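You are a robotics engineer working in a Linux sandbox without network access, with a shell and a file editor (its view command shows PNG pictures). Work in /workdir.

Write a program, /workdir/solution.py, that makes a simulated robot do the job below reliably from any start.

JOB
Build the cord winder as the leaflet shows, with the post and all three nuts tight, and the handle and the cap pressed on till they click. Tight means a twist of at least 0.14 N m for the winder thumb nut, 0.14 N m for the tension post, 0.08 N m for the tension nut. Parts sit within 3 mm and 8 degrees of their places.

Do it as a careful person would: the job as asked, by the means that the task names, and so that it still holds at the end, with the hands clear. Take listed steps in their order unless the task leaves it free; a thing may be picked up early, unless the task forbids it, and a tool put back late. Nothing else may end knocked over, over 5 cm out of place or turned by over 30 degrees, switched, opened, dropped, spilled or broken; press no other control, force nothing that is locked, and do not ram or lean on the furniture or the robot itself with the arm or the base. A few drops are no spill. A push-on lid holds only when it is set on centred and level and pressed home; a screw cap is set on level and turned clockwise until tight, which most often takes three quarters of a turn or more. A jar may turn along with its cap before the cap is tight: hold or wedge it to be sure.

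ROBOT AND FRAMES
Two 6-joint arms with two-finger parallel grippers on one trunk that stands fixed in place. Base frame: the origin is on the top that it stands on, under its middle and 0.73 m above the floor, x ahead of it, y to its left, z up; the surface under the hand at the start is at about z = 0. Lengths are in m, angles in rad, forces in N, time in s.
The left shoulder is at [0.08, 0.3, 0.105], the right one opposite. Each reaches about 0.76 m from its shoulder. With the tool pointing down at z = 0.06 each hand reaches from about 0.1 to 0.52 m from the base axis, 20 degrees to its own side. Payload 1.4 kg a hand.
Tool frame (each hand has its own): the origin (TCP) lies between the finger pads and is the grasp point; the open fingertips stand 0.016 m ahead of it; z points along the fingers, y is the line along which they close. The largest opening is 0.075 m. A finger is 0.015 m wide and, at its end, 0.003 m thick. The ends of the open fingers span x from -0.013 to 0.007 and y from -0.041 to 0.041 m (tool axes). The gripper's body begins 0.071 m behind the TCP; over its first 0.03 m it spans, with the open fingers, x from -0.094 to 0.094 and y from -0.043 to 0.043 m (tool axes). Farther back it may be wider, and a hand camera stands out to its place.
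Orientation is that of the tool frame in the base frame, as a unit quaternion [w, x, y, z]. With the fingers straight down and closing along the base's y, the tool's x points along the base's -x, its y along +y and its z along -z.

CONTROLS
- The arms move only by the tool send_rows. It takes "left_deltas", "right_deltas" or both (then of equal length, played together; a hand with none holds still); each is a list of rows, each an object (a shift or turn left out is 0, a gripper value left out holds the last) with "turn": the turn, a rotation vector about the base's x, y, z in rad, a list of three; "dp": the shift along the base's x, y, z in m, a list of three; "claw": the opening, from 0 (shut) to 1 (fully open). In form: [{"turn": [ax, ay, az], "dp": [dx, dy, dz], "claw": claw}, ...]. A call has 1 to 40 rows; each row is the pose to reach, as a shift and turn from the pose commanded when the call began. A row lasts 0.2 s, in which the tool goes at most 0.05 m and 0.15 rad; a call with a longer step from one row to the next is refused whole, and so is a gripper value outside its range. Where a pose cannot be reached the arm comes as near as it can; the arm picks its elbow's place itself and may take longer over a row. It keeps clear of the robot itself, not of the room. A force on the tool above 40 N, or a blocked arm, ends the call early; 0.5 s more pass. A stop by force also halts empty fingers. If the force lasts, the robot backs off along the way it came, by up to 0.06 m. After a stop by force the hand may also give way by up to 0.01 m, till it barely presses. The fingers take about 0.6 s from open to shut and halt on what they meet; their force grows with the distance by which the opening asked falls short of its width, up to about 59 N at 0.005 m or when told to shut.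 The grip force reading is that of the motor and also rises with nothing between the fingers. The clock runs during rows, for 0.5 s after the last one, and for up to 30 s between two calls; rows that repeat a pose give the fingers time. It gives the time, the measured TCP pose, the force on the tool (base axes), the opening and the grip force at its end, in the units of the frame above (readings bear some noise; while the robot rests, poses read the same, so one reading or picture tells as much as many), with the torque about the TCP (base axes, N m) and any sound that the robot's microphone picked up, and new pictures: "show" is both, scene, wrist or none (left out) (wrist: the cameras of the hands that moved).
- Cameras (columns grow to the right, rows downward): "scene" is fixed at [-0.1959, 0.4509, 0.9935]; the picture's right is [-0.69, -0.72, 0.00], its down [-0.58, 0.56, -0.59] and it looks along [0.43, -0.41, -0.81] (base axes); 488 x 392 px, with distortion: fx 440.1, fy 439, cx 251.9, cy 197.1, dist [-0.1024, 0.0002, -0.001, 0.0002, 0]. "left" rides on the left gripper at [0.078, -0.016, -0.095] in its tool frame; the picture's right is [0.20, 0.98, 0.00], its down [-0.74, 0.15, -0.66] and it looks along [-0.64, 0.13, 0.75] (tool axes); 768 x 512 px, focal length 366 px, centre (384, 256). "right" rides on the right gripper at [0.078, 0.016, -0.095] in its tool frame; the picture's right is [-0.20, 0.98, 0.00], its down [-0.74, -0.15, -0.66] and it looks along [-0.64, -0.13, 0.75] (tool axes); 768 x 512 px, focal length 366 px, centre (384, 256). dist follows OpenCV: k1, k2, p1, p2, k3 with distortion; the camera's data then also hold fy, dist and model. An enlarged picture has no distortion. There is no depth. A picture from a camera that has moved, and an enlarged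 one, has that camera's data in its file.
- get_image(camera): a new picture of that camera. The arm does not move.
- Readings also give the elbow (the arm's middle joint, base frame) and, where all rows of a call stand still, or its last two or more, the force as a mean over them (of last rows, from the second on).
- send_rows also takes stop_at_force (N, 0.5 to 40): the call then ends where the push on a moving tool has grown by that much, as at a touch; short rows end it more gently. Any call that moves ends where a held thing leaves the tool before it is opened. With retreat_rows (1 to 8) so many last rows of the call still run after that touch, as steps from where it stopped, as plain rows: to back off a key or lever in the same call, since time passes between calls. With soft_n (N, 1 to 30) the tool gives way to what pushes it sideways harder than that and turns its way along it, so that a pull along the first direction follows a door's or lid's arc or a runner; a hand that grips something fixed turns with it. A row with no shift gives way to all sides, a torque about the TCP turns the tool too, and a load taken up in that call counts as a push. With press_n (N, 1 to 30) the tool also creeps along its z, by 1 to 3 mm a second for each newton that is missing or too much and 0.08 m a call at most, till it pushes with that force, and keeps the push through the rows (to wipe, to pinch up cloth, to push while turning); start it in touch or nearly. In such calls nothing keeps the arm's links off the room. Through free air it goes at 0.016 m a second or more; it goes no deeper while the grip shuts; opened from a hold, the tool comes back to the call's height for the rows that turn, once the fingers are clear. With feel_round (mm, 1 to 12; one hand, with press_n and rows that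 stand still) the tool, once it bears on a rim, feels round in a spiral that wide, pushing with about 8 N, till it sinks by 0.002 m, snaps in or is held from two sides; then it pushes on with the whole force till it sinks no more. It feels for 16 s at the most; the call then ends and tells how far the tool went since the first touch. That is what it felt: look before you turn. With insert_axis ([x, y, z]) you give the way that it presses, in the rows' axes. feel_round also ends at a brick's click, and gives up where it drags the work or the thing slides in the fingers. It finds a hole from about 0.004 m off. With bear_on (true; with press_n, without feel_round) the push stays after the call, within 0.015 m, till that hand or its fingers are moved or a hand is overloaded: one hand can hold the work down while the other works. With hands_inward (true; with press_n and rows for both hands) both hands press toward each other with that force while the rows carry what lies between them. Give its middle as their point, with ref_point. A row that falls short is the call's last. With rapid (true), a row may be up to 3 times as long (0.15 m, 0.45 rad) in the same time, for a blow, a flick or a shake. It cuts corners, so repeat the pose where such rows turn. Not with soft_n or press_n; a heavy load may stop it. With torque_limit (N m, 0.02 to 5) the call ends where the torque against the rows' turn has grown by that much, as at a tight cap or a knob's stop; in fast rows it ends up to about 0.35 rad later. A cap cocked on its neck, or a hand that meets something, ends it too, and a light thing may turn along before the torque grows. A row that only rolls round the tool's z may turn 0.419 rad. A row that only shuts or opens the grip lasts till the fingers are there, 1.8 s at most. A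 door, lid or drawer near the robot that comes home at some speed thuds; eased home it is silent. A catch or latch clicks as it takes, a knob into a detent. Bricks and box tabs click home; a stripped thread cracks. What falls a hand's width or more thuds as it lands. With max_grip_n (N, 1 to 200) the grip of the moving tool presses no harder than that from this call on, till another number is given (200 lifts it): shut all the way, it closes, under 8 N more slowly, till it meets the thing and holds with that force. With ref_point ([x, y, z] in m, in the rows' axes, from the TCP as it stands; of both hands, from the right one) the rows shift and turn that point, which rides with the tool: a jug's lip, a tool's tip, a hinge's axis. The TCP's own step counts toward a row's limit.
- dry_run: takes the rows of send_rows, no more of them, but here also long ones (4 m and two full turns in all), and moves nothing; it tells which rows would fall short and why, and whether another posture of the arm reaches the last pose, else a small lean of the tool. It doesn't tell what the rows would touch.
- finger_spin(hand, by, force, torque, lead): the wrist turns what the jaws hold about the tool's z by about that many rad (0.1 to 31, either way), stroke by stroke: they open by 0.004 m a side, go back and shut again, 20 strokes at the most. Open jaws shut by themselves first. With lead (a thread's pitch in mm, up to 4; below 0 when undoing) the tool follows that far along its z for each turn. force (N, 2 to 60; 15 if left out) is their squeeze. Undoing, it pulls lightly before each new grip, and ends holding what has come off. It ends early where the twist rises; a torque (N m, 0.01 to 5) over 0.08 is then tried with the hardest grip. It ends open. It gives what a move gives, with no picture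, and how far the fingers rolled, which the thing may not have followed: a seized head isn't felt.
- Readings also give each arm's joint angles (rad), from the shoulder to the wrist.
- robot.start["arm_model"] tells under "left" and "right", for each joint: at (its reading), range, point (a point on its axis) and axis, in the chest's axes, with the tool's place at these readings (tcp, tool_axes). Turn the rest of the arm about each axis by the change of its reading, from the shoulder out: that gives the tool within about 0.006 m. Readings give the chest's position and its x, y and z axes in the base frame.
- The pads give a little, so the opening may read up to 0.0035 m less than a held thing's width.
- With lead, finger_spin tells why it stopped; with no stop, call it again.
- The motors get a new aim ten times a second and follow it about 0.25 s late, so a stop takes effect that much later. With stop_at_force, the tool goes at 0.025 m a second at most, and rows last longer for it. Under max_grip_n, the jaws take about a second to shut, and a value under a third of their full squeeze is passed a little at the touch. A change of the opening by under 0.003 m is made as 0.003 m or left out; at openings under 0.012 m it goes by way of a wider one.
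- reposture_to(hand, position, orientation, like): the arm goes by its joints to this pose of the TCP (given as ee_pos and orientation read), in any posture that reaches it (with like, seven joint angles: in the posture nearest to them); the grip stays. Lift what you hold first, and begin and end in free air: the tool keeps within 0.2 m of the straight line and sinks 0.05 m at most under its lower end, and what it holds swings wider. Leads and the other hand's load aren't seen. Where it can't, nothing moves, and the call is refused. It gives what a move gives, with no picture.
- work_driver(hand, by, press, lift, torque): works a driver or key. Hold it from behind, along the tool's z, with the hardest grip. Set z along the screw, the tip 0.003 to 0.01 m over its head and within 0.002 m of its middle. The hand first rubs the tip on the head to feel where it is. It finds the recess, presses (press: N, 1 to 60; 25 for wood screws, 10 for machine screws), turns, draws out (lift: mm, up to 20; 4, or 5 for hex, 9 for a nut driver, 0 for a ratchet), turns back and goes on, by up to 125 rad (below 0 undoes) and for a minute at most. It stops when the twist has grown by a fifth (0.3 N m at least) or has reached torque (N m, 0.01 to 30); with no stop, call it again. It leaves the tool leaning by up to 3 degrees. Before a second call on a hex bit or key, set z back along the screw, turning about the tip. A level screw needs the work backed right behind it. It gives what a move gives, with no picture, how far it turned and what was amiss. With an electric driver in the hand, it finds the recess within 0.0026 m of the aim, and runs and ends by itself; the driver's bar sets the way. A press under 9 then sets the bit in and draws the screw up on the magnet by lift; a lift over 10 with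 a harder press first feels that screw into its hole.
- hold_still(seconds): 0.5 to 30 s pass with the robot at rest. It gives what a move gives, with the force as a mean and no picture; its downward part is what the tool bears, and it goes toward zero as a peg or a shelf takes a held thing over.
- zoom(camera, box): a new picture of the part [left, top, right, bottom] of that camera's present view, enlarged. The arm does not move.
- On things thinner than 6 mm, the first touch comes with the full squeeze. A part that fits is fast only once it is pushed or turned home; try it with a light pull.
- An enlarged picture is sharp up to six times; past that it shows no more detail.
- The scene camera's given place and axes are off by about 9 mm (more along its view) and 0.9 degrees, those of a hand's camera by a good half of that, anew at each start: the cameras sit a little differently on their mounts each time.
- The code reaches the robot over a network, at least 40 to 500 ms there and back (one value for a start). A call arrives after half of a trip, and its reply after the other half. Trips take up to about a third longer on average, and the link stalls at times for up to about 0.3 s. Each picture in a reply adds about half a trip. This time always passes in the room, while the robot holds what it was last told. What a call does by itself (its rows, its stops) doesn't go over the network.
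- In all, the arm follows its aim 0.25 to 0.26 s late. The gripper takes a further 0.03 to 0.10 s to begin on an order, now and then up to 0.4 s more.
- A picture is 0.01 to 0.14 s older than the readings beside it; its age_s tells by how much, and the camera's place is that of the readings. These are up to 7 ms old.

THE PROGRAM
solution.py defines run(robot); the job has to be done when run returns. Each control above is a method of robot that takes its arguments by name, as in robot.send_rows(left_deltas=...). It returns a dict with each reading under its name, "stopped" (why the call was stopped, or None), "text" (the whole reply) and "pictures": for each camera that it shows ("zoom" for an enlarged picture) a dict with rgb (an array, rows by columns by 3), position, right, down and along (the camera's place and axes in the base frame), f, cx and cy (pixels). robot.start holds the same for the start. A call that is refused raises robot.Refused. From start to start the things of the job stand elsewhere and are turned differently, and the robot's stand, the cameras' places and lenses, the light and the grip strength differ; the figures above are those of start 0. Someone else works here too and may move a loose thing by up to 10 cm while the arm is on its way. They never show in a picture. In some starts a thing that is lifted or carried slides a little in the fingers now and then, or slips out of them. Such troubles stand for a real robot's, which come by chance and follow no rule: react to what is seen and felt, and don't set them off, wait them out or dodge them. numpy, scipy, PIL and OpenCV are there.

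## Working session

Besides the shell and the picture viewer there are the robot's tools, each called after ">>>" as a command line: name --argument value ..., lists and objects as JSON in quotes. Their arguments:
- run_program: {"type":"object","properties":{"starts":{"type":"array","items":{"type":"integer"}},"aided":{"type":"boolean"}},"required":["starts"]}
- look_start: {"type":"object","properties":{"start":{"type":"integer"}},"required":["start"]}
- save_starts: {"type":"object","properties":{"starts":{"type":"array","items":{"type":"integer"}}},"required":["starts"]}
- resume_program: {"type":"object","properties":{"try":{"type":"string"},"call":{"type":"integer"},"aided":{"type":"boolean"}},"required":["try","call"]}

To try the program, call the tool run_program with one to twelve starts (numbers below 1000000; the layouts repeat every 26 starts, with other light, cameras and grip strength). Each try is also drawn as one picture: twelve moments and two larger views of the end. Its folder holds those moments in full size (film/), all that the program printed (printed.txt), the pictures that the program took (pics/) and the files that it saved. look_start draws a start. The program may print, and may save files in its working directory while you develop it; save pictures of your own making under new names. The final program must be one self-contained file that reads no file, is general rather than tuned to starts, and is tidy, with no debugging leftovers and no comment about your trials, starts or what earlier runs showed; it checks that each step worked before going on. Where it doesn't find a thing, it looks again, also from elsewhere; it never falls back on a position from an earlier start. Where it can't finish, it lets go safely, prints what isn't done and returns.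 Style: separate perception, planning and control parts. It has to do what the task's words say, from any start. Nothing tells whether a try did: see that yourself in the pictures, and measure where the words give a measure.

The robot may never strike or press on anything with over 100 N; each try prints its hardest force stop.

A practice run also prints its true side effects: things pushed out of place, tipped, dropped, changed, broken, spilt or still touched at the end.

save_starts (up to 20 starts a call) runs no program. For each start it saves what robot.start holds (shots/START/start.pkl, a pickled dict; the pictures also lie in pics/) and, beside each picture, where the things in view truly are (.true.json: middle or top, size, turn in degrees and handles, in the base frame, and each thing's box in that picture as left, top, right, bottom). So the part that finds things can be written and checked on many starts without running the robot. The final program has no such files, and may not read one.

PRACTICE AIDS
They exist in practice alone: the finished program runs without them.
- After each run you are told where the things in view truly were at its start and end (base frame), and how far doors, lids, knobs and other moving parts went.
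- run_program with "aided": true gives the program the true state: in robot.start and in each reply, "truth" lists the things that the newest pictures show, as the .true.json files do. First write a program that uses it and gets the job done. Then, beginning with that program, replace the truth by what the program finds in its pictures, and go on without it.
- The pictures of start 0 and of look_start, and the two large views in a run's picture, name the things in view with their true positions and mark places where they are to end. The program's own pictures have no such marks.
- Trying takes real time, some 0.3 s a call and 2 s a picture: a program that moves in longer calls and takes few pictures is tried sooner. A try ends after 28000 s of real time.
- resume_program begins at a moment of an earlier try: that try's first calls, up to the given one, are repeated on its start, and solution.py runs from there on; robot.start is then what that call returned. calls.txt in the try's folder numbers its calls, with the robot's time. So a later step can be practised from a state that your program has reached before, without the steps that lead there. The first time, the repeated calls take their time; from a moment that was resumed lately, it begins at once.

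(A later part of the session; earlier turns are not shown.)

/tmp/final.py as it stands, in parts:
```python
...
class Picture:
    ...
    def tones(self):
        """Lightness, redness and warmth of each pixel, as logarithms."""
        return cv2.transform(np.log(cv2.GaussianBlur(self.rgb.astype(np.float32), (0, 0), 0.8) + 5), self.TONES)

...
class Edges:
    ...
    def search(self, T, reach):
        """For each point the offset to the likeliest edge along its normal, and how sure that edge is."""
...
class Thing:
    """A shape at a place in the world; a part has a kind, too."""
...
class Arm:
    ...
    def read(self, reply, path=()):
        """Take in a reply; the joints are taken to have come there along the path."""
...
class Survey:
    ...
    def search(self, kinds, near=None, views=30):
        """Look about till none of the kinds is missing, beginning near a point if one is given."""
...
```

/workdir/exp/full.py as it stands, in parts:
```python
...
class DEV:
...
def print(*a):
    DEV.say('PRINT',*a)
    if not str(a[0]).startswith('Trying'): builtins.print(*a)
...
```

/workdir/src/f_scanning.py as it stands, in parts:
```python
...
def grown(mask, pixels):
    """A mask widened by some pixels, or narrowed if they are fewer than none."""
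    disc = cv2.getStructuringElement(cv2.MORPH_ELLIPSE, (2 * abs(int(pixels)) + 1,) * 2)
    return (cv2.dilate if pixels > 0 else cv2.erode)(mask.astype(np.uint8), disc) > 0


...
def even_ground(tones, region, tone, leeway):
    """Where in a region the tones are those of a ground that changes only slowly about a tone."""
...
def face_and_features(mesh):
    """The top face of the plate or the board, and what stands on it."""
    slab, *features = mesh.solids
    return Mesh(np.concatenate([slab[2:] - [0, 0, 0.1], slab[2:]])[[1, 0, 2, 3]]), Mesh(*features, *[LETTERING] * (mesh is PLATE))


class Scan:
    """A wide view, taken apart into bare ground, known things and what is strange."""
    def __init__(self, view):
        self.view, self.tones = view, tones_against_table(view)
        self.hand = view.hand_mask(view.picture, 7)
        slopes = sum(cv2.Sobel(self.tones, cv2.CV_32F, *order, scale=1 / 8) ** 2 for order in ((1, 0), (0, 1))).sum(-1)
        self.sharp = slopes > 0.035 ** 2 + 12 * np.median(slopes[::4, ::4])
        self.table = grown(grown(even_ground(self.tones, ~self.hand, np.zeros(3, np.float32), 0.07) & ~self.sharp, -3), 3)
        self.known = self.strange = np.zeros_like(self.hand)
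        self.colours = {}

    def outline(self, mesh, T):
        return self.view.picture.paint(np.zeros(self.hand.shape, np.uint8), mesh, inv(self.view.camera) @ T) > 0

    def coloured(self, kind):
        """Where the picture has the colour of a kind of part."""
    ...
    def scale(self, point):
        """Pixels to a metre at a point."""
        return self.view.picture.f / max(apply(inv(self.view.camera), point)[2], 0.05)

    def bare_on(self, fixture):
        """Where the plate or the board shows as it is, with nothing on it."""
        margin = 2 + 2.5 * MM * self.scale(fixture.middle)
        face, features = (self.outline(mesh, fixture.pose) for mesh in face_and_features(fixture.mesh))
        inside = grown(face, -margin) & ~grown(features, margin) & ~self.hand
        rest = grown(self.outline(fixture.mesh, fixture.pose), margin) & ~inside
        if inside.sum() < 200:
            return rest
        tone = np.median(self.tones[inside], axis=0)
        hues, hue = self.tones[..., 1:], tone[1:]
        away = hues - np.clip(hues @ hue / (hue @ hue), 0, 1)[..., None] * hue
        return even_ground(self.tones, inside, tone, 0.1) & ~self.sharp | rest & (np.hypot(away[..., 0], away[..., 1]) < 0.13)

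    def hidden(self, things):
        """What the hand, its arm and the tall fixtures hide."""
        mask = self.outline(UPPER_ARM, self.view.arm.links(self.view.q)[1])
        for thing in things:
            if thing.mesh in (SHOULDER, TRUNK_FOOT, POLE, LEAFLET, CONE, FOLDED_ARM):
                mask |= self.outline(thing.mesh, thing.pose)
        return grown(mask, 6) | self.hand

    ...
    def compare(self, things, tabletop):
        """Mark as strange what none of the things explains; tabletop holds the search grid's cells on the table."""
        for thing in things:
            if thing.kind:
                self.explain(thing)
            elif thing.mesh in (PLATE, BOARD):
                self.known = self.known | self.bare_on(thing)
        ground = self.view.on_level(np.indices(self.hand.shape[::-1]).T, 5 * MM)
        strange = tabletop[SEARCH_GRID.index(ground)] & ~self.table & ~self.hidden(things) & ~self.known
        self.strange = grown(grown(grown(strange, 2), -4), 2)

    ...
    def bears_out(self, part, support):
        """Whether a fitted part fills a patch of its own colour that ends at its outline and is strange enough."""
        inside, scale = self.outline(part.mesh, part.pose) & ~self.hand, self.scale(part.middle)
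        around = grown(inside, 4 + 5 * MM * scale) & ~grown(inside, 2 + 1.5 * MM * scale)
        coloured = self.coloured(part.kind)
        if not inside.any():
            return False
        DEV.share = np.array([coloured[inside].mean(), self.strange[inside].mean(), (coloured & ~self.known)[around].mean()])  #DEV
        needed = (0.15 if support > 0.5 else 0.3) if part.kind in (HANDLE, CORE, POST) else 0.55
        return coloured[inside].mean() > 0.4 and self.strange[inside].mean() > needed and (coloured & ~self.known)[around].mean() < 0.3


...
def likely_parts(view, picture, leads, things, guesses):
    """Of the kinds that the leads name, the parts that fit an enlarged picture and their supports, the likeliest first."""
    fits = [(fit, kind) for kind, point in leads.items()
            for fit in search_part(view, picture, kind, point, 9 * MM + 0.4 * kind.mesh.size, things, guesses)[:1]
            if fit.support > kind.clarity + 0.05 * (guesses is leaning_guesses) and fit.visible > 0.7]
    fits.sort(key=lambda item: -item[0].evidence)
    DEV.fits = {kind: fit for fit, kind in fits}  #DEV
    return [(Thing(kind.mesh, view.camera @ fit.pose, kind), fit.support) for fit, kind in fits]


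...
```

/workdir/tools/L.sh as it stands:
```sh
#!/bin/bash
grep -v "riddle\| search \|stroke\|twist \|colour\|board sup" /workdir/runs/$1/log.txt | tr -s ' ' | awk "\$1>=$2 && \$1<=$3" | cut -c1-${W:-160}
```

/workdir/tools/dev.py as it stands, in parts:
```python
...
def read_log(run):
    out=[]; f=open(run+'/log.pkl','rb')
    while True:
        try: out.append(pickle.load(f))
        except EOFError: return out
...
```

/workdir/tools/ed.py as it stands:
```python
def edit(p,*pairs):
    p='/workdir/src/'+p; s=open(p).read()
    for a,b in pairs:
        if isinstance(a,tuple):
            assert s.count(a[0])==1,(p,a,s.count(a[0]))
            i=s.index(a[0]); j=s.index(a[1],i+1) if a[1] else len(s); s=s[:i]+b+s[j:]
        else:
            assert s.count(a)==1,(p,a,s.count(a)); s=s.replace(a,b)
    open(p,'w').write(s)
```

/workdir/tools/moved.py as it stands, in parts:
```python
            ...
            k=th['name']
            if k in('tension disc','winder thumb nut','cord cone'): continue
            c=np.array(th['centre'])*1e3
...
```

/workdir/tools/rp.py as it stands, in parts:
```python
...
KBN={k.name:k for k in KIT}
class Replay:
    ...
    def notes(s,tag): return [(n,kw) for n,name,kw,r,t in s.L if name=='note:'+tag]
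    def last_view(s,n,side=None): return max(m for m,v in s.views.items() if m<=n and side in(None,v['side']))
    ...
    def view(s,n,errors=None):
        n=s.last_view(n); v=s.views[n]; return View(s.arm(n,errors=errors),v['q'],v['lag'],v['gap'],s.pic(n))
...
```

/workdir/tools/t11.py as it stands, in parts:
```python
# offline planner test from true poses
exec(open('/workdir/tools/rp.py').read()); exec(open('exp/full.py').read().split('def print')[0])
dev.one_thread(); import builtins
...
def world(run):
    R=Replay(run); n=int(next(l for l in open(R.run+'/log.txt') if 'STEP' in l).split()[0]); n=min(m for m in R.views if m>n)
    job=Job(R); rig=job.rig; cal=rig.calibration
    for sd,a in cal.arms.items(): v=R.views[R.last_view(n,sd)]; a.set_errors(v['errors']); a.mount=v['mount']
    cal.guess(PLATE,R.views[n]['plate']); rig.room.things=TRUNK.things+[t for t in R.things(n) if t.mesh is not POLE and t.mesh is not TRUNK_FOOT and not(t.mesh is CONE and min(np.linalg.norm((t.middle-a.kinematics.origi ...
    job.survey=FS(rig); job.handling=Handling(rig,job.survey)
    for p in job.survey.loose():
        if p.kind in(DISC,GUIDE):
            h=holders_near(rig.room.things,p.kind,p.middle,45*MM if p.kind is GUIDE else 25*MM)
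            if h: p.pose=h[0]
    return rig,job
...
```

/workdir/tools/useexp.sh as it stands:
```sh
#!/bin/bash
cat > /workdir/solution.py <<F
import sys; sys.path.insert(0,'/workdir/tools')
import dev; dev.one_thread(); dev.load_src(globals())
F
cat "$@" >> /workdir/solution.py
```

```bash
cd /workdir && python - <<'E'
exec(open('/workdir/tools/ed.py').read())
edit('f_scanning.py',
('''        self.known = self.strange = np.zeros_like(self.hand)
''','''        self.known = self.strange = self.blind = np.zeros_like(self.hand)
'''),
(('''    def bare_on(self, fixture):''','''    def hidden(self, things):'''),
'''    def explain_fixture(self, fixture):
        """Note where the plate or the board shows bare, and where its own edges blind the scan to parts of its hue."""
        margin = 2 + 2.5 * MM * self.scale(fixture.middle)
        face, features = (self.outline(mesh, fixture.pose) for mesh in face_and_features(fixture.mesh))
        inside = grown(face, -margin) & ~grown(features, margin) & ~self.hand
        edges = grown(self.outline(fixture.mesh, fixture.pose), margin) & ~inside
        if inside.sum() >= 200:
            tone = np.median(self.tones[inside], axis=0)
            hues, hue = self.tones[..., 1:], tone[1:]
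            away = hues - np.clip(hues @ hue / (hue @ hue), 0, 1)[..., None] * hue
            edges &= np.hypot(away[..., 0], away[..., 1]) < 0.13
            self.known = self.known | even_ground(self.tones, inside, tone, 0.1) & ~self.sharp
        self.known, self.blind = self.known | edges, self.blind | edges

'''),
('''                self.known = self.known | self.bare_on(thing)
''','''                self.explain_fixture(thing)
'''),
('''        return coloured[inside].mean() > 0.4 and self.strange''','''        needed = max(needed * (1 - self.blind[inside].mean()), 0.15)
        return coloured[inside].mean() > 0.4 and self.strange'''))
E
grep -n "bare_on" src/*.py tools/*.py exp/*.py
cat > tools/t22.py <<'E'
# which rejected candidates does bears_out now accept
exec(open('/workdir/tools/rp.py').read())
tabletop=np.ones(SEARCH_GRID.shape,bool)
for run in sys.argv[1:]:
    R=Replay(run); lines=[l for l in open(R.run+'/log.txt') if ' found ' in l[:16] or ' reject ' in l[:16]]; notes=R.notes('found'); assert len(lines)==len(notes)
    for l,(n,kw) in zip(lines,notes):
        if 'reject' not in l: continue
        sh=np.array(l.split('[')[-1].split(']')[0].split(),float)
        if sh[0]<0.4 or sh[1]<0.14 or sh[2]>0.3: continue
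        v=R.view(kw['view']); later=[m for m in R.views if m>n]
        if not later: continue
        things=[t for t in R.things(R.last_view(n)) if t.mesh not in (PLATE,BOARD)]+[t for t in R.things(min(later)) if t.mesh in (PLATE,BOARD)]
        things+=[Thing(KBN[k['kind']].mesh,k['pose'],KBN[k['kind']]) for ll,(m,k) in zip(lines,notes) if k['view']==kw['view'] and m<n and 'found' in ll]
        s=Scan(v); s.compare(things,tabletop); kind=KBN[kw['kind']]; part=Thing(kind.mesh,kw['pose'],kind)
        d=min([np.linalg.norm(part.middle-t['centre']) for m in range(kw['view'],n+1) for t in R.calls[m][2].get('truth',[]) if t['name'].replace('winder thumb','thumb')==kind.name],default=9)
        new=s.bears_out(part,kw['fit'][1]); s.blind[:]=False; old=s.bears_out(part,kw['fit'][1])
        if new!=old or d<0.016 and not new: print(run,'TRUE ' if d<0.016 else 'false','accept' if new else 'still rejected',' '.join(l.split()),flush=True)
E
ls runs | grep "^02[2-6]" | wc -l; time (ls runs | grep "^02[2-6]" | xargs -P2 -n 8 python tools/t22.py 2>&1 | cut -c1-170 > /tmp/o.txt); grep -c "" /tmp/o.txt; grep accept /tmp/o.txt; grep -v accept /tmp/o.txt | awk '{print $7,$8}' | sort | uniq -c
```

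```text
36
37
022_start40 TRUE  accept 74 reject thumb nut [ 297. -222.4 20.7] tilt 0 sup 0.63 vis 1.00 [0.94 0.47 0.03] rest
022_start40 TRUE  accept 74 reject thumb nut [ 296.9 -222.4 20.7] tilt 0 sup 0.64 vis 1.00 [0.94 0.48 0.02] lean
022_start40 TRUE  accept 75 reject thumb nut [ 297. -222.4 20.7] tilt 0 sup 0.65 vis 1.00 [0.93 0.47 0.02] rest
022_start40 TRUE  accept 75 reject thumb nut [ 297. -222.4 20.6] tilt 0 sup 0.66 vis 1.00 [0.93 0.47 0.02] lean
022_start43 TRUE  accept 70 reject tension spring [321.4 -93.7 21. ] tilt 0 sup 0.45 vis 1.00 [0.95 0.41 0. ] rest
022_start43 TRUE  accept 70 reject tension spring [321.2 -91.9 22.1] tilt 19 sup 0.73 vis 1.00 [0.99 0.26 0.09] lean
025_start95 TRUE  accept 79 reject tension spring [320.8 -91.5 21.4] tilt 23 sup 0.69 vis 1.00 [0.91 0.37 0.05] lean
025_start95 TRUE  accept 168 reject tension spring [322. -93.8 21.1] tilt 0 sup 0.53 vis 1.00 [0.88 0.46 0. ] rest
025_start95 TRUE  accept 168 reject tension spring [316.9 -94.4 22.3] tilt 42 sup 0.54 vis 1.00 [0.89 0.53 0.05] lean
026_start121 TRUE  accept 76 reject tension spring [320.4 -93.8 21. ] tilt 0 sup 0.44 vis 1.00 [0.91 0.41 0. ] rest
026_start121 TRUE  accept 76 reject tension spring [320.2 -91.4 20.8] tilt 20 sup 0.65 vis 0.98 [0.9 0.24 0.08] lean
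026_start121 TRUE  accept 116 reject tension spring [320.2 -93. 20.9] tilt 0 sup 0.45 vis 1.00 [0.97 0.37 0. ] rest
026_start121 TRUE  accept 128 reject tension spring [321.2 -93.6 21. ] tilt 0 sup 0.51 vis 1.00 [0.97 0.24 0. ] rest
      6  
      1 drive flange
      1 if '
      1 or directory:
      1 reel pinion
      6 tension nut
      4 tension spring
      4 thumb nut
real	0m9.642s
user	0m15.072s
sys	0m0.785s
```

```bash
cd /workdir && grep -v accept /tmp/o.txt; ls runs | grep "^02[2-6]" | tr '\n' ' '; W=200 tools/L.sh 025_start95 140 260 | head -50
```

```text
Traceback (most recent call last):
  File "/workdir/tools/t22.py", line 5, in <module>
    R=Replay(run); lines=[l for l in open(R.run+'/log.txt') if ' found ' in l[:16] or ' reject ' in l[:16]]; notes=R.notes('found'); assert len(lines)==len(notes)
  File "<string>", line 13, in __init__
  File "/workdir/tools/dev.py", line 27, in read_log
    out=[]; f=open(run+'/log.pkl','rb')
              ~~~~^^^^^^^^^^^^^^^^^^^^^
FileNotFoundError: [Errno 2] No such file or directory: '/workdir/runs/023_start0/log.pkl'
022_start39 TRUE  still rejected 63 reject reel pinion [364.1 -12. 34.7] tilt 0 sup 0.66 vis 0.96 [0.68 0.44 0. ] rest
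025_start92 TRUE  still rejected 77 reject thumb nut [ 296.6 -222.2 20.9] tilt 0 sup 0.61 vis 1.00 [0.92 0.39 0.05] rest
025_start92 TRUE  still rejected 77 reject thumb nut [ 296.6 -222.2 20.9] tilt 0 sup 0.60 vis 1.00 [0.91 0.39 0.05] lean
025_start92 TRUE  still rejected 78 reject thumb nut [ 296.6 -222.2 20.9] tilt 0 sup 0.62 vis 1.00 [0.91 0.38 0.05] rest
025_start92 TRUE  still rejected 78 reject thumb nut [ 296.6 -222.2 20.9] tilt 0 sup 0.62 vis 1.00 [0.91 0.39 0.05] lean
026_start114 TRUE  still rejected 429 reject drive flange [ 740.2 -233.2 9.1] tilt 179 sup 0.72 vis 0.85 [0.9 0.38 0. ] rest
026_start121 TRUE  still rejected 115 reject tension nut [ 350.6 -321.5 6.4] tilt 1 sup 0.74 vis 0.81 [0.82 0.53 0. ] rest
026_start121 TRUE  still rejected 115 reject tension nut [ 350.6 -321.4 6.4] tilt 1 sup 0.74 vis 0.81 [0.82 0.54 0. ] lean
026_start121 TRUE  still rejected 116 reject tension spring [322.1 -91.7 22.2] tilt 23 sup 0.64 vis 1.00 [0.96 0.15 0.11] lean
026_start121 TRUE  still rejected 119 reject tension nut [ 350.2 -323.1 6.2] tilt 0 sup 0.56 vis 0.77 [0.75 0.39 0. ] rest
026_start121 TRUE  still rejected 124 reject tension nut [ 350.1 -320.2 12. ] tilt 14 sup 0.53 vis 0.72 [0.77 0.3 0. ] lean
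026_start121 TRUE  still rejected 127 reject tension nut [ 351.5 -322.6 6.3] tilt 1 sup 0.69 vis 0.75 [0.79 0.43 0. ] rest
026_start121 TRUE  still rejected 127 reject tension nut [ 351.5 -322.6 6.4] tilt 1 sup 0.67 vis 0.76 [0.79 0.43 0. ] lean
026_start121 TRUE  still rejected 861 reject tension spring [ 333. -114.4 22.3] tilt 98 sup 0.53 vis 1.00 [0.85 0.24 0.01] rest
026_start121 TRUE  still rejected 1586 reject tension spring [ 329.8 -114.7 22.4] tilt 42 sup 0.54 vis 1.00 [0.58 0.26 0.01] lean
026_start121 TRUE  still rejected 1687 reject tension spring [ 328.8 -115.5 23.8] tilt 44 sup 0.51 vis 0.99 [0.56 0.23 0. ] lean
022_start39 022_start40 022_start41 022_start42 022_start43 022_start44 022_start45 022_start46 022_start47 022_start48 022_start49 022_start50 023_start0 023_start8 024_start65 024_start68 024_start75 024_start76 025_start100 025_start101 025_start102 025_start91 025_start92 025_start93 025_start94 025_start95 025_start96 025_start97 025_start98 025_start99 026_start111 026_start114 026_start117 026_start120 026_start121 026_start128  144 inspect tension spring right [321.2 -93.4 21. ] 0/z14/0.57/1.00 lead 0.30
 144 aside tension spring left 16
 148 refit sup 0.44 [-0.2 0.2 -3.7] doubt 1.8
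 151 touch below 4.0 3.4 [0.9 2.4 5.3]
 153 closed gap 9.8 of 9.4 [-0.1 -1. 1.4] [ 1.3 -0.4 0.7]
 154 PRINT Trying again, as the left arm was stopped: stopped in row 8 (left hand): the held thing left the tool; the commanded pose is now the measured one
 168 reject tension spring [322. -93.8 21.1] tilt 0 sup 0.53 vis 1.00 [0.88 0.46 0. ] rest
 168 reject tension spring [316.9 -94.4 22.3] tilt 42 sup 0.54 vis 1.00 [0.89 0.53 0.05] lean
 171 found tension spring [323.1 -93.9 20.5] tilt 14 sup 0.76 vis 0.99 [0.9 0.62 0.01] rest
 174 inspect tension spring right [323.1 -93.9 20.5] 0/z14/0.58/1.00 lead 0.31
 174 aside tension spring right 41
 177 refit sup 0.59 [-0.9 -1.7 0.7] doubt 1.6
 180 touch below 4.0 3.3 [-2.4 -1.9 6.7]
 182 closed gap 8.4 of 9.4 [ 0.5 -0.3 2.1] [0.8 1.2 0.2]
 186 load sup 0.44 [-0.34 0.03 0.35 -0.36 -0.86 -0.35]
 194 inspect reel pinion right [107.5 -68.7 34.7] 0/z0/0.64/1.00 99/z0/0.22/-0.29 103/z4/0.23/-0.32 180/z-0/0.14/-0.57 99/z-0/0.11/-0.67 lead 0.37
 194 plan 3.2 ('right', 16) 
 197 refit sup 0.69 [-0.61 0.12 0.02] doubt 1.4
 199 touch below 50.1 None [ 0.8 -0.4 0.7]
 200 closed gap 14.3 of 15.1 [-0.05 0.67 -0.39] [-0.7 -1.5 3.8]
 204 load sup 0.58 [-0.48 -0.32 0.29 0.04 -0.52 -0.62]
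 204 hover lean 15 gap 14.3 [ 0.21 -0.01 -0.54 0.03 -0.02 -0.01] true z 142 (est 141.8) tilt 0 yaw -44
 208 gate 80.4 try 0 droop 1.5 [-0.3 -0.3 84.6] [-0.8 -1.2 73.8] [2.5 1.5 0.9] true z 124 (est 124.0) tilt 1 yaw -45
 213 gate 71.5 try 0 droop 0.0 [-0.4 -0.7 72.6] [-0.5 -0.5 62.9] [2. 1.6 0.9] true z 113 (est 113.0) tilt 1 yaw -45
 219 check sup 0.67 vis 0.95 [-0.35 -0.11 0.1 0.05 0.02 0.05]
 219 STEP idler gear t 531 cpu 71
 222 inspect idler gear right [ 38.5 126.4 9.8] 0/z0/0.76/1.00 180/z-0/0.26/-0.15 90/z0/0.10/-0.50 90/z-0/0.14/-0.52 90/z-0/0.12/-0.52 lead 0.49
 222 plan 2.8 ('right', 0) 
 225 refit sup 0.78 [ 1.1 -0.4 0.5] doubt 2.0
 228 touch below 2.0 0.92 [-0.6 -0.4 2.2]
 230 closed gap 18.5 of 20.0 [-0.3 1.4 0.7] [-0.4 1. 0.3]
 234 load sup 0.60 [ 0.55 -0.07 1. 0.06 -0.08 -0.01]
 234 hover lean 0 gap 18.5 [-0.32 0.35 0.19 0. -0.1 0.15] true z 61 (est 60.9) tilt 0 yaw -135
 238 gate 26.4 try 0 droop 0.1 [-0.2 -0.3 26.5] [-0.8 -0.4 19.4] [ 0.7 -0.1 0.9] true z 46 (est 45.3) tilt 0 yaw -135
 245 gate 19.5 try 0 droop 1.4 [ 0.5 0.6 21.3] [-0.1 -0.9 13.3] [0.7 0.5 0.4] true z 39 (est 39.2) tilt 0 yaw -135
 247 gate 9.4 try 0 droop 0.0 [ 0.1 -0.3 13.3] [-0.4 -0.2 7.7] [ 0.7 -0.2 3.8] true z 34 (est 33.6) tilt 4 yaw -133
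 252 gate 9.4 try 1 droop 1.2 [ 0. 0. 10.4] [-0.1 -0.4 7.8] [0.6 2. 4.5] true z 34 (est 33.7) tilt 5 yaw -137
 255 gate 9.4 try 2 droop 3.2 [-0.2 0. 14. ] [ 0.1 -0.4 5.5] [ 0.4 -0.2 0.5] true z 32 (est 31.4) tilt 4 yaw -128
```

```bash
cd /workdir && cat > tools/t23.py <<'E'
# false finds, and true finds that came after a rejected rival
exec(open('/workdir/tools/rp.py').read())
import os
for run in sys.argv[1:]:
    if not os.path.exists('runs/'+run+'/log.pkl'): continue
    L=dev.read_log('runs/'+run); calls={n:r for n,name,kw,r,t in L if not name.startswith('note')}
    if 'truth' not in calls[0]: continue
    lines=[' '.join(l.split()) for l in open('runs/'+run+'/log.txt') if ' found ' in l[:16] or ' reject ' in l[:16]]; notes=[(n,kw) for n,name,kw,r,t in L if name=='note:found']
    if len(lines)!=len(notes): continue
    for i,(l,(n,kw)) in enumerate(zip(lines,notes)):
        kind=KBN[kw['kind']]; part=Thing(kind.mesh,kw['pose'],kind)
        tr=[t for m in range(kw['view'],n+1) for t in calls[m].get('truth',[])]
        d=min([np.linalg.norm((part.middle-t['centre'])[:2]) for t in tr if t['name'].replace('winder thumb','thumb')==kind.name],default=9)
        near=min(tr,key=lambda t:np.linalg.norm((part.middle-t['centre'])[:2]),default=None)
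        prev=i and notes[i-1][0]==n and lines[i-1][-4:]==l[-4:]
        if 'found' in l and (d>0.02 or prev): print(run,'TRUE ' if d<0.02 else 'false',l,'| near',near and near['name'],'| after',lines[i-1][10:] if prev else '')
        sh=np.array(l.split('[')[-1].split(']')[0].split(),float)
        if 'reject' in l and d<0.012 and sh[0]<=0.4 and kw['fit'][1]>0.55: print(run,'COLOUR',l)
E
python tools/t23.py $(ls runs | grep "^0\(19\|2[0-6]\)") 2>&1 | cut -c1-250
```

```text
020_start78 false 68 found crank handle [ 142.5 -448.2 17.3] tilt 90 sup 0.41 vis 1.00 [0.92 0.94 0.26] rest | near reel core | after 
020_start79 false 68 found tension post [ 494.5 -276.6 47. ] tilt 180 sup 0.37 vis 0.71 [0.9 1. 0.2] rest | near tension disc | after 
020_start81 false 73 found reel core [ 447.5 -444.6 29.6] tilt 88 sup 0.65 vis 0.94 [0.71 0.41 0.03] rest | near tension post | after 
020_start81 TRUE  76 found tension spring [ 570.8 -296.2 19. ] tilt 0 sup 0.62 vis 1.00 [0.91 0.95 0. ] rest | near tension spring | after crank handle [ 576.7 -308.7 21.5] tilt 90 sup 0.47 vis 0.92 [0.78 0.27 0. ] rest
020_start83 false 79 found cord guide [ 456.5 -632.1 23.7] tilt 71 sup 0.92 vis 0.90 [0.98 0.9 0.16] lean | near cord guide | after 
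020_start84 false 73 found crank handle [ 578.1 -164.5 21.5] tilt 90 sup 0.54 vis 0.99 [0.8 0.24 0.03] rest | near tension spring | after 
020_start85 COLOUR 76 reject thumb nut [ 331.8 -300.1 6.7] tilt 0 sup 0.76 vis 1.00 [0.1 1. 0. ] rest
020_start85 COLOUR 76 reject thumb nut [ 331.8 -300.1 6.7] tilt 0 sup 0.75 vis 1.00 [0.1 1. 0. ] lean
020_start88 false 69 found tension disc [ 517.4 -330. 25.8] tilt 180 sup 0.76 vis 1.00 [0.75 1. 0. ] rest | near tension disc | after 
020_start88 false 70 found tension disc [ 472.8 -283.9 21.4] tilt 0 sup 0.68 vis 1.00 [0.65 0.96 0. ] rest | near tension disc | after 
020_start88 false 74 found tension spring [ 663. -220. 7.] tilt 0 sup 0.65 vis 1.00 [1. 1. 0.] rest | near tension spring | after 
020_start88 false 77 found top flange [ 234.5 -192.6 5.4] tilt 1 sup 0.90 vis 1.00 [0.8 1. 0. ] rest | near top flange | after 
020_start88 false 79 found cord guide [ 642.2 -294.1 40.4] tilt 0 sup 0.80 vis 1.00 [0.73 0.94 0. ] rest | near cord guide | after 
020_start88 false 127 found thumb nut [ 359.3 -363.2 6.7] tilt 0 sup 0.60 vis 1.00 [0.9 1. 0. ] rest | near winder thumb nut | after 
020_start88 false 536 found tension spring [ 331.7 -293.1 6.9] tilt 0 sup 0.52 vis 1.00 [1. 1. 0.] rest | near tension spring | after 
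020_start90 false 67 found reel core [ 322.5 -327.6 35.4] tilt 0 sup 0.88 vis 1.00 [0.59 0.99 0. ] rest | near reel core | after 
020_start90 false 68 found top flange [ 248.1 -410.7 8.2] tilt 19 sup 0.93 vis 0.89 [1. 1. 0.1] rest | near top flange | after 
020_start90 false 69 found cord guide [ 390.3 -641.1 41. ] tilt 0 sup 0.94 vis 0.80 [0.72 0.92 0. ] rest | near winder thumb nut | after 
020_start90 false 70 found thumb nut [ 388.1 -676.4 6.9] tilt 0 sup 0.57 vis 0.93 [0.75 0.86 0. ] rest | near winder thumb nut | after 
020_start90 false 71 found tension post [ 300.3 -723.9 8.4] tilt 91 sup 0.61 vis 1.00 [0.85 1. 0. ] rest | near tension post | after 
020_start90 false 72 found tension disc [ 277.2 -572.8 25.7] tilt 179 sup 0.68 vis 1.00 [0.8 1. 0. ] rest | near tension disc | after 
020_start90 false 73 found tension disc [ 281.2 -509.4 19.8] tilt 0 sup 0.63 vis 1.00 [0.81 0.99 0. ] rest | near tension disc | after 
020_start90 false 75 found tension spring [ 347.6 -476.5 19. ] tilt 0 sup 0.50 vis 1.00 [0.92 0.95 0. ] rest | near tension spring | after 
020_start90 false 79 found thumb nut [ 171.3 -546.3 8.2] tilt 17 sup 0.62 vis 1.00 [0.9 1. 0. ] rest | near winder thumb nut | after 
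020_start90 false 94 found drive flange [ 432.8 -370.9 5.5] tilt 0 sup 0.66 vis 0.92 [0.9 1. 0. ] rest | near drive flange | after 
020_start90 false 98 found crank handle [555.9 39.7 9.5] tilt 90 sup 0.68 vis 1.00 [1. 1. 0.] rest | near crank handle | after 
020_start90 false 101 found tension nut [ 538.2 -572. 6.3] tilt 0 sup 0.69 vis 1.00 [0.8 1. 0. ] rest | near tension nut | after 
022_start41 false 67 found crank handle [ 321.2 -238.6 25.6] tilt 90 sup 0.44 vis 0.98 [0.88 0.95 0.25] rest | near reel core | after 
022_start41 false 70 found tension post [ 357.2 -615.4 18. ] tilt 69 sup 0.48 vis 1.00 [0.8 0.89 0. ] lean | near tension post | after 
022_start41 false 71 found tension disc [ 348.9 -463.4 19.9] tilt 0 sup 0.77 vis 1.00 [0.8 0.99 0. ] rest | near tension disc | after 
022_start41 false 72 found thumb nut [ 309. -673.1 6.7] tilt 0 sup 0.68 vis 1.00 [0.8 1. 0. ] rest | near winder thumb nut | after 
022_start41 false 73 found tension disc [ 344.8 -528.2 23.9] tilt 179 sup 0.74 vis 1.00 [0.84 1. 0. ] rest | near winder parts board | after 
022_start41 false 77 found tension spring [ 205.2 -461.6 7.2] tilt 7 sup 0.81 vis 1.00 [1. 1. 0.1] rest | near tension spring | after 
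022_start41 false 88 found drive flange [ 186.6 -627. 5.8] tilt 1 sup 0.73 vis 1.00 [0.9 1. 0. ] rest | near drive flange | after 
022_start41 false 97 found top flange [ 551. -685.9 5.9] tilt 0 sup 0.88 vis 0.72 [0.9 1. 0. ] rest | near top flange | after 
022_start41 false 98 found thumb nut [ 462.8 -378.3 6.9] tilt 0 sup 0.59 vis 1.00 [0.8 1. 0. ] rest | near winder thumb nut | after 
022_start41 false 99 found cord guide [ 458.1 -597. 41.1] tilt 0 sup 0.98 vis 0.84 [0.65 0.98 0. ] rest | near cord guide | after 
022_start44 false 71 found crank handle [ 446.3 -170. 9.4] tilt 90 sup 0.45 vis 0.86 [0.99 0.82 0.24] rest | near reel core | after 
022_start45 COLOUR 77 reject thumb nut [ 473.1 -364.9 9.3] tilt 32 sup 0.79 vis 1.00 [0.21 0.92 0. ] rest
022_start45 COLOUR 77 reject thumb nut [ 473.2 -365. 9.2] tilt 32 sup 0.81 vis 1.00 [0.21 0.93 0. ] lean
022_start45 COLOUR 101 reject thumb nut [ 472.9 -365.1 8.4] tilt 32 sup 0.80 vis 0.99 [0.15 0.91 0. ] rest
022_start45 false 101 found tension post [ 481.8 -365. 37.5] tilt 176 sup 0.36 vis 0.98 [0.58 0.83 0. ] rest | near winder thumb nut | after  thumb nut [ 472.9 -365.1 8.4] tilt 32 sup 0.80 vis 0.99 [0.15 0.91 0. ] rest
022_start45 COLOUR 107 reject thumb nut [ 472.9 -365.4 9.2] tilt 31 sup 0.80 vis 0.79 [0.19 0.51 0. ] rest
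022_start45 COLOUR 107 reject thumb nut [ 472.9 -365.3 9.5] tilt 32 sup 0.82 vis 0.79 [0.19 0.51 0. ] lean
022_start46 false 69 found crank handle [ 175.5 -106.4 19. ] tilt 90 sup 0.47 vis 0.96 [0.92 0.96 0.24] rest | near reel core | after 
022_start46 false 71 found cord guide [ 288.3 -548. 41. ] tilt 0 sup 0.99 vis 0.87 [0.78 0.95 0. ] rest | near cord guide | after 
022_start46 false 75 found tension spring [ 223. -603.8 7. ] tilt 0 sup 0.56 vis 1.00 [0.79 0.93 0. ] rest | near tension spring | after 
022_start46 false 86 found tension nut [ 383.6 -581.8 6.6] tilt 0 sup 0.58 vis 1.00 [0.6 1. 0. ] rest | near tension nut | after 
022_start46 false 95 found tension post [ 342.1 -547.6 15.5] tilt 82 sup 0.66 vis 1.00 [0.81 0.98 0. ] rest | near tension post | after 
024_start65 COLOUR 259 reject tension nut [ 527.8 -136.7 8.5] tilt 44 sup 0.82 vis 1.00 [0.4 1. 0. ] rest
024_start65 COLOUR 262 reject tension nut [ 527.4 -135.7 8.6] tilt 43 sup 0.73 vis 0.87 [0.2 1. 0. ] rest
025_start93 false 75 found crank handle [ 321.4 -237.9 25.4] tilt 90 sup 0.47 vis 0.91 [0.89 0.95 0.29] rest | near reel core | after 
025_start93 false 77 found tension post [ 358.5 -614.5 17.8] tilt 69 sup 0.48 vis 1.00 [0.74 0.88 0. ] lean | near tension post | after 
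025_start93 false 78 found thumb nut [ 310.5 -672.1 6.7] tilt 0 sup 0.58 vis 1.00 [0.8 1. 0. ] rest | near winder thumb nut | after 
025_start93 false 79 found tension disc [ 349.6 -462.6 19.9] tilt 0 sup 0.74 vis 1.00 [0.78 0.98 0. ] rest | near tension disc | after 
025_start93 false 80 found tension disc [ 345.7 -527.3 23.9] tilt 179 sup 0.75 vis 1.00 [0.82 0.99 0. ] rest | near tension disc | after 
025_start93 false 81 found tension nut [ 352.5 -328.3 20.2] tilt 0 sup 0.71 vis 1.00 [0.69 0.96 0. ] rest | near tension nut | after 
025_start93 false 84 found tension spring [ 206.4 -460.9 6.9] tilt 0 sup 0.54 vis 1.00 [1. 1. 0.] rest | near tension spring | after 
025_start93 false 106 found thumb nut [ 463.1 -377.2 6.8] tilt 0 sup 0.55 vis 1.00 [0.8 1. 0. ] rest | near winder thumb nut | after 
025_start93 false 114 found drive flange [ 186.8 -625.6 5.6] tilt 1 sup 0.54 vis 0.86 [0.8 1. 0. ] rest | near drive flange | after 
025_start93 false 118 found top flange [ 552.2 -683.8 5.5] tilt 0 sup 0.87 vis 1.00 [0.9 1. 0. ] rest | near top flange | after 
025_start93 false 119 found cord guide [ 459.2 -595.5 41. ] tilt 0 sup 0.84 vis 1.00 [0.73 0.96 0. ] rest | near cord guide | after 
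025_start95 COLOUR 77 reject reel core [ 407.8 -183. 35.8] tilt 0 sup 0.71 vis 0.73 [0.38 0.78 0.04] rest
025_start95 COLOUR 100 reject tension nut [ 352.8 -322.2 6.4] tilt 1 sup 0.73 vis 1.00 [0.3 1. 0. ] rest
025_start95 COLOUR 100 reject tension nut [ 352.8 -322.2 6.4] tilt 1 sup 0.74 vis 1.00 [0.3 1. 0. ] lean
025_start96 false 75 found crank handle [ 446.4 -170.8 9.5] tilt 90 sup 0.47 vis 0.86 [1. 0.82 0.25] rest | near reel core | after 
025_start97 COLOUR 80 reject thumb nut [ 472.6 -364.9 8.8] tilt 31 sup 0.72 vis 0.98 [0.15 0.91 0. ] rest
025_start97 COLOUR 80 reject thumb nut [ 472.6 -364.9 8.8] tilt 31 sup 0.71 vis 0.98 [0.14 0.91 0. ] lean
025_start98 false 70 found cord guide [ 287.9 -548.5 41. ] tilt 0 sup 1.00 vis 0.87 [0.8 0.95 0. ] rest | near cord guide | after 
025_start98 TRUE  72 found thumb nut [ 190.7 -445. 18.9] tilt 0 sup 0.59 vis 0.86 [0.65 0.99 0.2 ] rest | near winder thumb nut | after drive flange [ 181.6 -442.4 42.2] tilt 91 sup 0.59 vis 0.74 [0.05 0.2 0.24] rest
025_start98 false 73 found tension spring [ 222.6 -603.8 7. ] tilt 0 sup 0.59 vis 1.00 [0.73 0.92 0. ] rest | near tension spring | after 
025_start98 false 86 found tension nut [ 380.7 -582.4 6.6] tilt 0 sup 0.74 vis 1.00 [0.8 1. 0. ] rest | near tension nut | after 
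025_start98 false 87 found tension post [ 342.6 -550.6 11. ] tilt 88 sup 0.47 vis 0.84 [0.8 0.92 0. ] rest | near tension post | after 
026_start114 false 66 found top flange [ 232.8 -194.3 5.3] tilt 1 sup 0.87 vis 0.76 [0.9 1. 0.2] rest | near top flange | after 
026_start114 false 71 found tension disc [ 516.1 -333.4 23.8] tilt 179 sup 0.73 vis 1.00 [0.84 1. 0. ] rest | near tension disc | after 
026_start114 false 72 found tension disc [ 471.1 -286.6 19.8] tilt 0 sup 0.60 vis 1.00 [0.68 0.97 0. ] rest | near tension disc | after 
026_start114 false 73 found thumb nut [ 416.3 -100. 6.8] tilt 0 sup 0.68 vis 1.00 [0.82 0.9 0. ] rest | near winder thumb nut | after 
026_start114 false 74 found tension nut [ 488.2 -169.8 6.2] tilt 1 sup 0.69 vis 1.00 [0.8 1. 0. ] rest | near tension nut | after 
026_start114 false 75 found tension spring [ 660.8 -223.1 7. ] tilt 0 sup 0.64 vis 0.89 [1. 1. 0.] rest | near tension spring | after 
026_start114 false 79 found drive flange [ 722.7 -241. 5.5] tilt 0 sup 0.70 vis 1.00 [0.8 1. 0. ] rest | near drive flange | after 
026_start114 false 80 found tension post [ 426. -405.1 9.2] tilt 87 sup 0.51 vis 1.00 [0.82 0.98 0. ] rest | near tension post | after 
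026_start114 false 81 found thumb nut [ 358.5 -363.6 6.7] tilt 0 sup 0.73 vis 1.00 [0.8 1. 0. ] rest | near winder thumb nut | after 
026_start114 false 82 found cord guide [ 643.2 -297.5 41. ] tilt 0 sup 0.99 vis 0.82 [0.73 0.94 0. ] rest | near cord guide | after 
026_start114 false 981 found tension spring [ 228.5 -392.5 4.7] tilt 90 sup 0.60 vis 1.00 [0.9 1. 0. ] rest | near tension spring | after 
026_start117 TRUE  72 found tension post [ 374.6 -171.2 22.9] tilt 90 sup 0.42 vis 1.00 [0.89 0.35 0.04] rest | near tension post | after drive flange [ 380.8 -164.9 44.8] tilt 78 sup 0.48 vis 1.00 [0.05 0.25 0.06] rest
026_start121 COLOUR 82 reject tension nut [ 350.9 -322.3 6.1] tilt 1 sup 0.66 vis 1.00 [0.2 1. 0. ] rest
026_start121 false 82 found idler cap [ 357.7 -320.6 22.9] tilt 178 sup 0.51 vis 1.00 [0.7 1. 0. ] rest | near tension nut | after tension nut [ 350.9 -322.3 6.1] tilt 1 sup 0.66 vis 1.00 [0.2 1. 0. ] rest
```

```bash
cd /workdir && grep -H " found " runs/0{19,2?}_*/log.txt | grep -v PRINT | python -c "
import sys,re
for l in sys.stdin:
    sup=float(re.search(r'sup (\S+)',l).group(1)); sh=[float(x) for x in l.split('[')[-1].split(']')[0].split()]
    if sup<=0.55 and sh[2]>0.12: print(' '.join(l.split())[5:])
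"
```

```text
020_start78/log.txt: 68 found crank handle [ 142.5 -448.2 17.3] tilt 90 sup 0.41 vis 1.00 [0.92 0.94 0.26] rest
020_start79/log.txt: 68 found tension post [ 494.5 -276.6 47. ] tilt 180 sup 0.37 vis 0.71 [0.9 1. 0.2] rest
020_start79/log.txt: 91 found thumb nut [ 441. -414. 7.] tilt 0 sup 0.53 vis 1.00 [0.9 1. 0.2] rest
020_start84/log.txt: 85 found thumb nut [ 541.4 -476. 6.7] tilt 0 sup 0.46 vis 0.92 [0.8 1. 0.3] rest
020_start87/log.txt: 74 found drive flange [ 174.6 -234.6 5.7] tilt 0 sup 0.54 vis 0.87 [0.9 1. 0.2] rest
022_start41/log.txt: 67 found crank handle [ 321.2 -238.6 25.6] tilt 90 sup 0.44 vis 0.98 [0.88 0.95 0.25] rest
022_start43/log.txt: 68 found thumb nut [ 371.9 -269.5 6.8] tilt 0 sup 0.55 vis 0.92 [0.8 1. 0.2] rest
022_start44/log.txt: 71 found crank handle [ 446.3 -170. 9.4] tilt 90 sup 0.45 vis 0.86 [0.99 0.82 0.24] rest
022_start45/log.txt: 71 found thumb nut [ 443.6 -113.3 13.5] tilt 113 sup 0.47 vis 0.94 [0.61 0.69 0.2 ] lean
022_start46/log.txt: 69 found crank handle [ 175.5 -106.4 19. ] tilt 90 sup 0.47 vis 0.96 [0.92 0.96 0.24] rest
022_start48/log.txt: 86 found tension spring [ 444.9 -443.5 6.9] tilt 0 sup 0.43 vis 0.99 [0.96 0.88 0.18] rest
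024_start76/log.txt: 72 found thumb nut [ 535.3 -471.4 6.7] tilt 0 sup 0.45 vis 0.91 [0.77 0.99 0.15] rest
025_start92/log.txt: 76 found thumb nut [ 267.8 -393. 6. ] tilt 4 sup 0.50 vis 1.00 [0.94 1. 0.27] rest
025_start93/log.txt: 75 found crank handle [ 321.4 -237.9 25.4] tilt 90 sup 0.47 vis 0.91 [0.89 0.95 0.29] rest
025_start96/log.txt: 75 found crank handle [ 446.4 -170.8 9.5] tilt 90 sup 0.47 vis 0.86 [1. 0.82 0.25] rest
025_start97/log.txt: 676 found thumb nut [ 438.7 -109.1 13.3] tilt 109 sup 0.52 vis 1.00 [0.43 0.99 0.21] leangrep: runs/019_*/log.txt: No such file or directory
```

```bash
cd /workdir && python - <<'E'
exec(open('/workdir/tools/ed.py').read())
edit('f_scanning.py',
('''    DEV.fits = {kind: fit for fit, kind in fits}  #DEV
''','''    fits = [(fit, kind) for fit, kind in fits if fit.support > fits[0][0].support - 0.1]
    DEV.fits = {kind: fit for fit, kind in fits}  #DEV
'''))
E
python tools/build.py /tmp/final.py && tools/useexp.sh exp/full.py && python -c "exec(open('/workdir/solution.py').read())"; W=170 tools/L.sh 026_start114 400 500; W=170 tools/L.sh 026_start114 955 1030; df -h /workdir | tail -1
```

```text
unused arg hides eye
undefined set()
3584 lines; longest 127 over 130: 0 over 120: 29
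 425 check sup 0.62 vis 1.00 [ 0.4 -0.1 -1.1 -0.3 -0.1 0.2]
 425 STEP drive flange t 832 cpu 57
 427 gone tension spring [ 660.8 -223.1 7. ]
 428 reject cord guide [ 660.7 -289.6 46.2] tilt 1 sup 0.87 vis 0.94 [0.74 0.82 0. ] rest
 429 reject drive flange [ 740.2 -233.2 9.1] tilt 179 sup 0.72 vis 0.85 [0.9 0.38 0. ] rest
 431 found tension spring [ 677.9 -214.8 14.5] tilt 1 sup 0.56 vis 1.00 [0.9 1. 0. ] rest
 432 inspect drive flange right [ 722.7 -241. 5.5] 176/z4/0.44/1.00 136/z4/0.29/-0.57 47/z5/0.28/-0.94 137/z5/0.26/-0.98 44/z4/0.26/-1.29 lead 0.17
 432 plan inf None 
 435 inspect tension spring right [ 677.9 -214.8 14.5] 2/z7/0.56/1.00 90/z-0/0.48/0.85 90/z-0/0.45/0.69 lead 0.11
 438 inspect tension spring right [ 675.2 -216.3 14.6] 1/z6/0.65/1.00 90/z0/0.48/0.58 93/z4/0.43/0.35 lead 0.49
 438 aside tension spring right 41
 441 refit sup 0.70 [-4. -0.5 -0.4] doubt 2.2
 443 touch below 9.8 None [-0.6 0. 0.8]
 444 closed gap 8.6 of 9.4 [0.6 1.2 0.3] [-0.2 -0.4 0.6]
 448 load sup 0.40 [-2.6 0.1 1.3 0.7 21. 0.5]
 456 inspect drive flange right [ 738.5 -234.7 10.5] 0/z-0/0.68/1.00 179/z-0/0.38/0.10 lead 0.40
 456 plan inf None 
 456 shove drive flange right [-73.6 42.5 0. ] 46.0
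 459 refit sup 0.70 [15.4 6. 9.2] doubt 2.3
 459 PRINT Trying again, as the right arm cannot reach that far
 465 inspect drive flange right [ 739.8 -233.8 14.6] 1/z3/0.71/1.00 180/z-1/0.67/0.78 90/z-0/0.27/-0.16 90/z0/0.25/-0.21 82/z-1/0.17/-0.58 lead 0.13
 465 plan inf None 
 468 inspect cord guide right [ 643.2 -297.5 41. ] 0/z12/0.95/1.00 0/z12/0.95/1.00 0/z12/0.95/1.00 90/z12/0.54/0.31 90/z12/0.53/0.29 lead 0.60
 468 aside cord guide right 54
 471 refit sup 0.96 [5. 3.8 3. ] doubt 2.1
 474 touch below 26.4 None [-0.4 0. 0.1]
 476 closed gap 7.8 of 8.0 [1.6 0.8 0.3] [-3.3 0.2 -0.9]
 477 pull out 5.1 [-0.8 0.3 -1.4]
 482 load sup 0.69 [-1.2 -0.1 -0. -0.1 -0.9 0.2]
 491 inspect drive flange right [ 731.4 -238.7 9.3] 0/z0/0.68/1.00 180/z-0/0.36/0.06 lead 0.40
 491 plan inf None 
 491 shove drive flange right [-73.6 42.5 0. ] 42.0
 494 refit sup 0.67 [7.9 3.2 5.2] doubt 2.2
 497 touch below 2.5 0.43 [-1.9 -0.4 1.4]
 957 refit sup 0.33 [ 0.5 -5.5 -1.6] doubt 1.3
 960 touch below 1.5 0.22 [-2.1 3.1 7. ]
 962 closed gap 8.6 of 9.4 [1.5 0.4 1.5] [ 0.9 -0.4 0.4]
 964 PRINT Trying again, as the right arm was stopped: stopped in row 21 (right hand): the held thing left the tool; the commanded pose is now the measured one
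 981 found tension spring [ 228.5 -392.5 4.7] tilt 90 sup 0.60 vis 1.00 [0.9 1. 0. ] rest
 984 inspect tension spring right [ 228.5 -392.5 4.7] 90/z0/0.52/1.00 lead 0.25
 984 plan 10.1 ('right', 45) layover
 987 refit sup 0.36 [ 0.7 -6.8 -2.4] doubt 1.3
 990 touch below 1.5 -0.09 [-5.5 6.4 12.3]
 992 closed gap 8.6 of 9.4 [-0.2 1.4 1.2] [-0.7 -0.1 -0.1]
 996 load sup 0.50 [ 3.2 -0.4 1.2 0.6 10.4 -0.3]
1004 inspect tension spring right [ 301. -419.7 7.5] 0/z-0/0.61/1.00 lead 0.34
1004 plan 2.8 ('right', 0) 
1007 refit sup 0.51 [-1.6 0.7 -1. ] doubt 1.3
1010 touch below 3.9 4.0 [0.1 0.2 4.5]
1012 closed gap 8.3 of 9.4 [ 0.9 -0.4 1.9] [-2.4 0.4 -0.2]
1017 load sup 0.22 [-0.1 0.2 0.4 -0. 1.6 -0.4]
1017 hover lean 0 gap 8.3 [-0.46 0.32 0.8 -0.03 0.02 -0.06] true z 91 (est 91.3) tilt 1 yaw 55
1020 gate 23.6 try 0 droop 2.1 [ 0.2 -0.1 27. ] [-0.1 -0.9 18.3] [2.6 0.6 0.2] true z 79 (est 78.4) tilt 0 yaw 55
1022 load sup 0.19 [ 0. 0.2 0.6 0. 2. -0.6]
1028 check sup 0.43 vis 0.78 [ 0.5 -0.3 -0.8 -0.2 -0. -179.7]
1028 STEP cord guide t 2016 cpu 139
/dev/vda        252G  6.4G   75G   8% /
```

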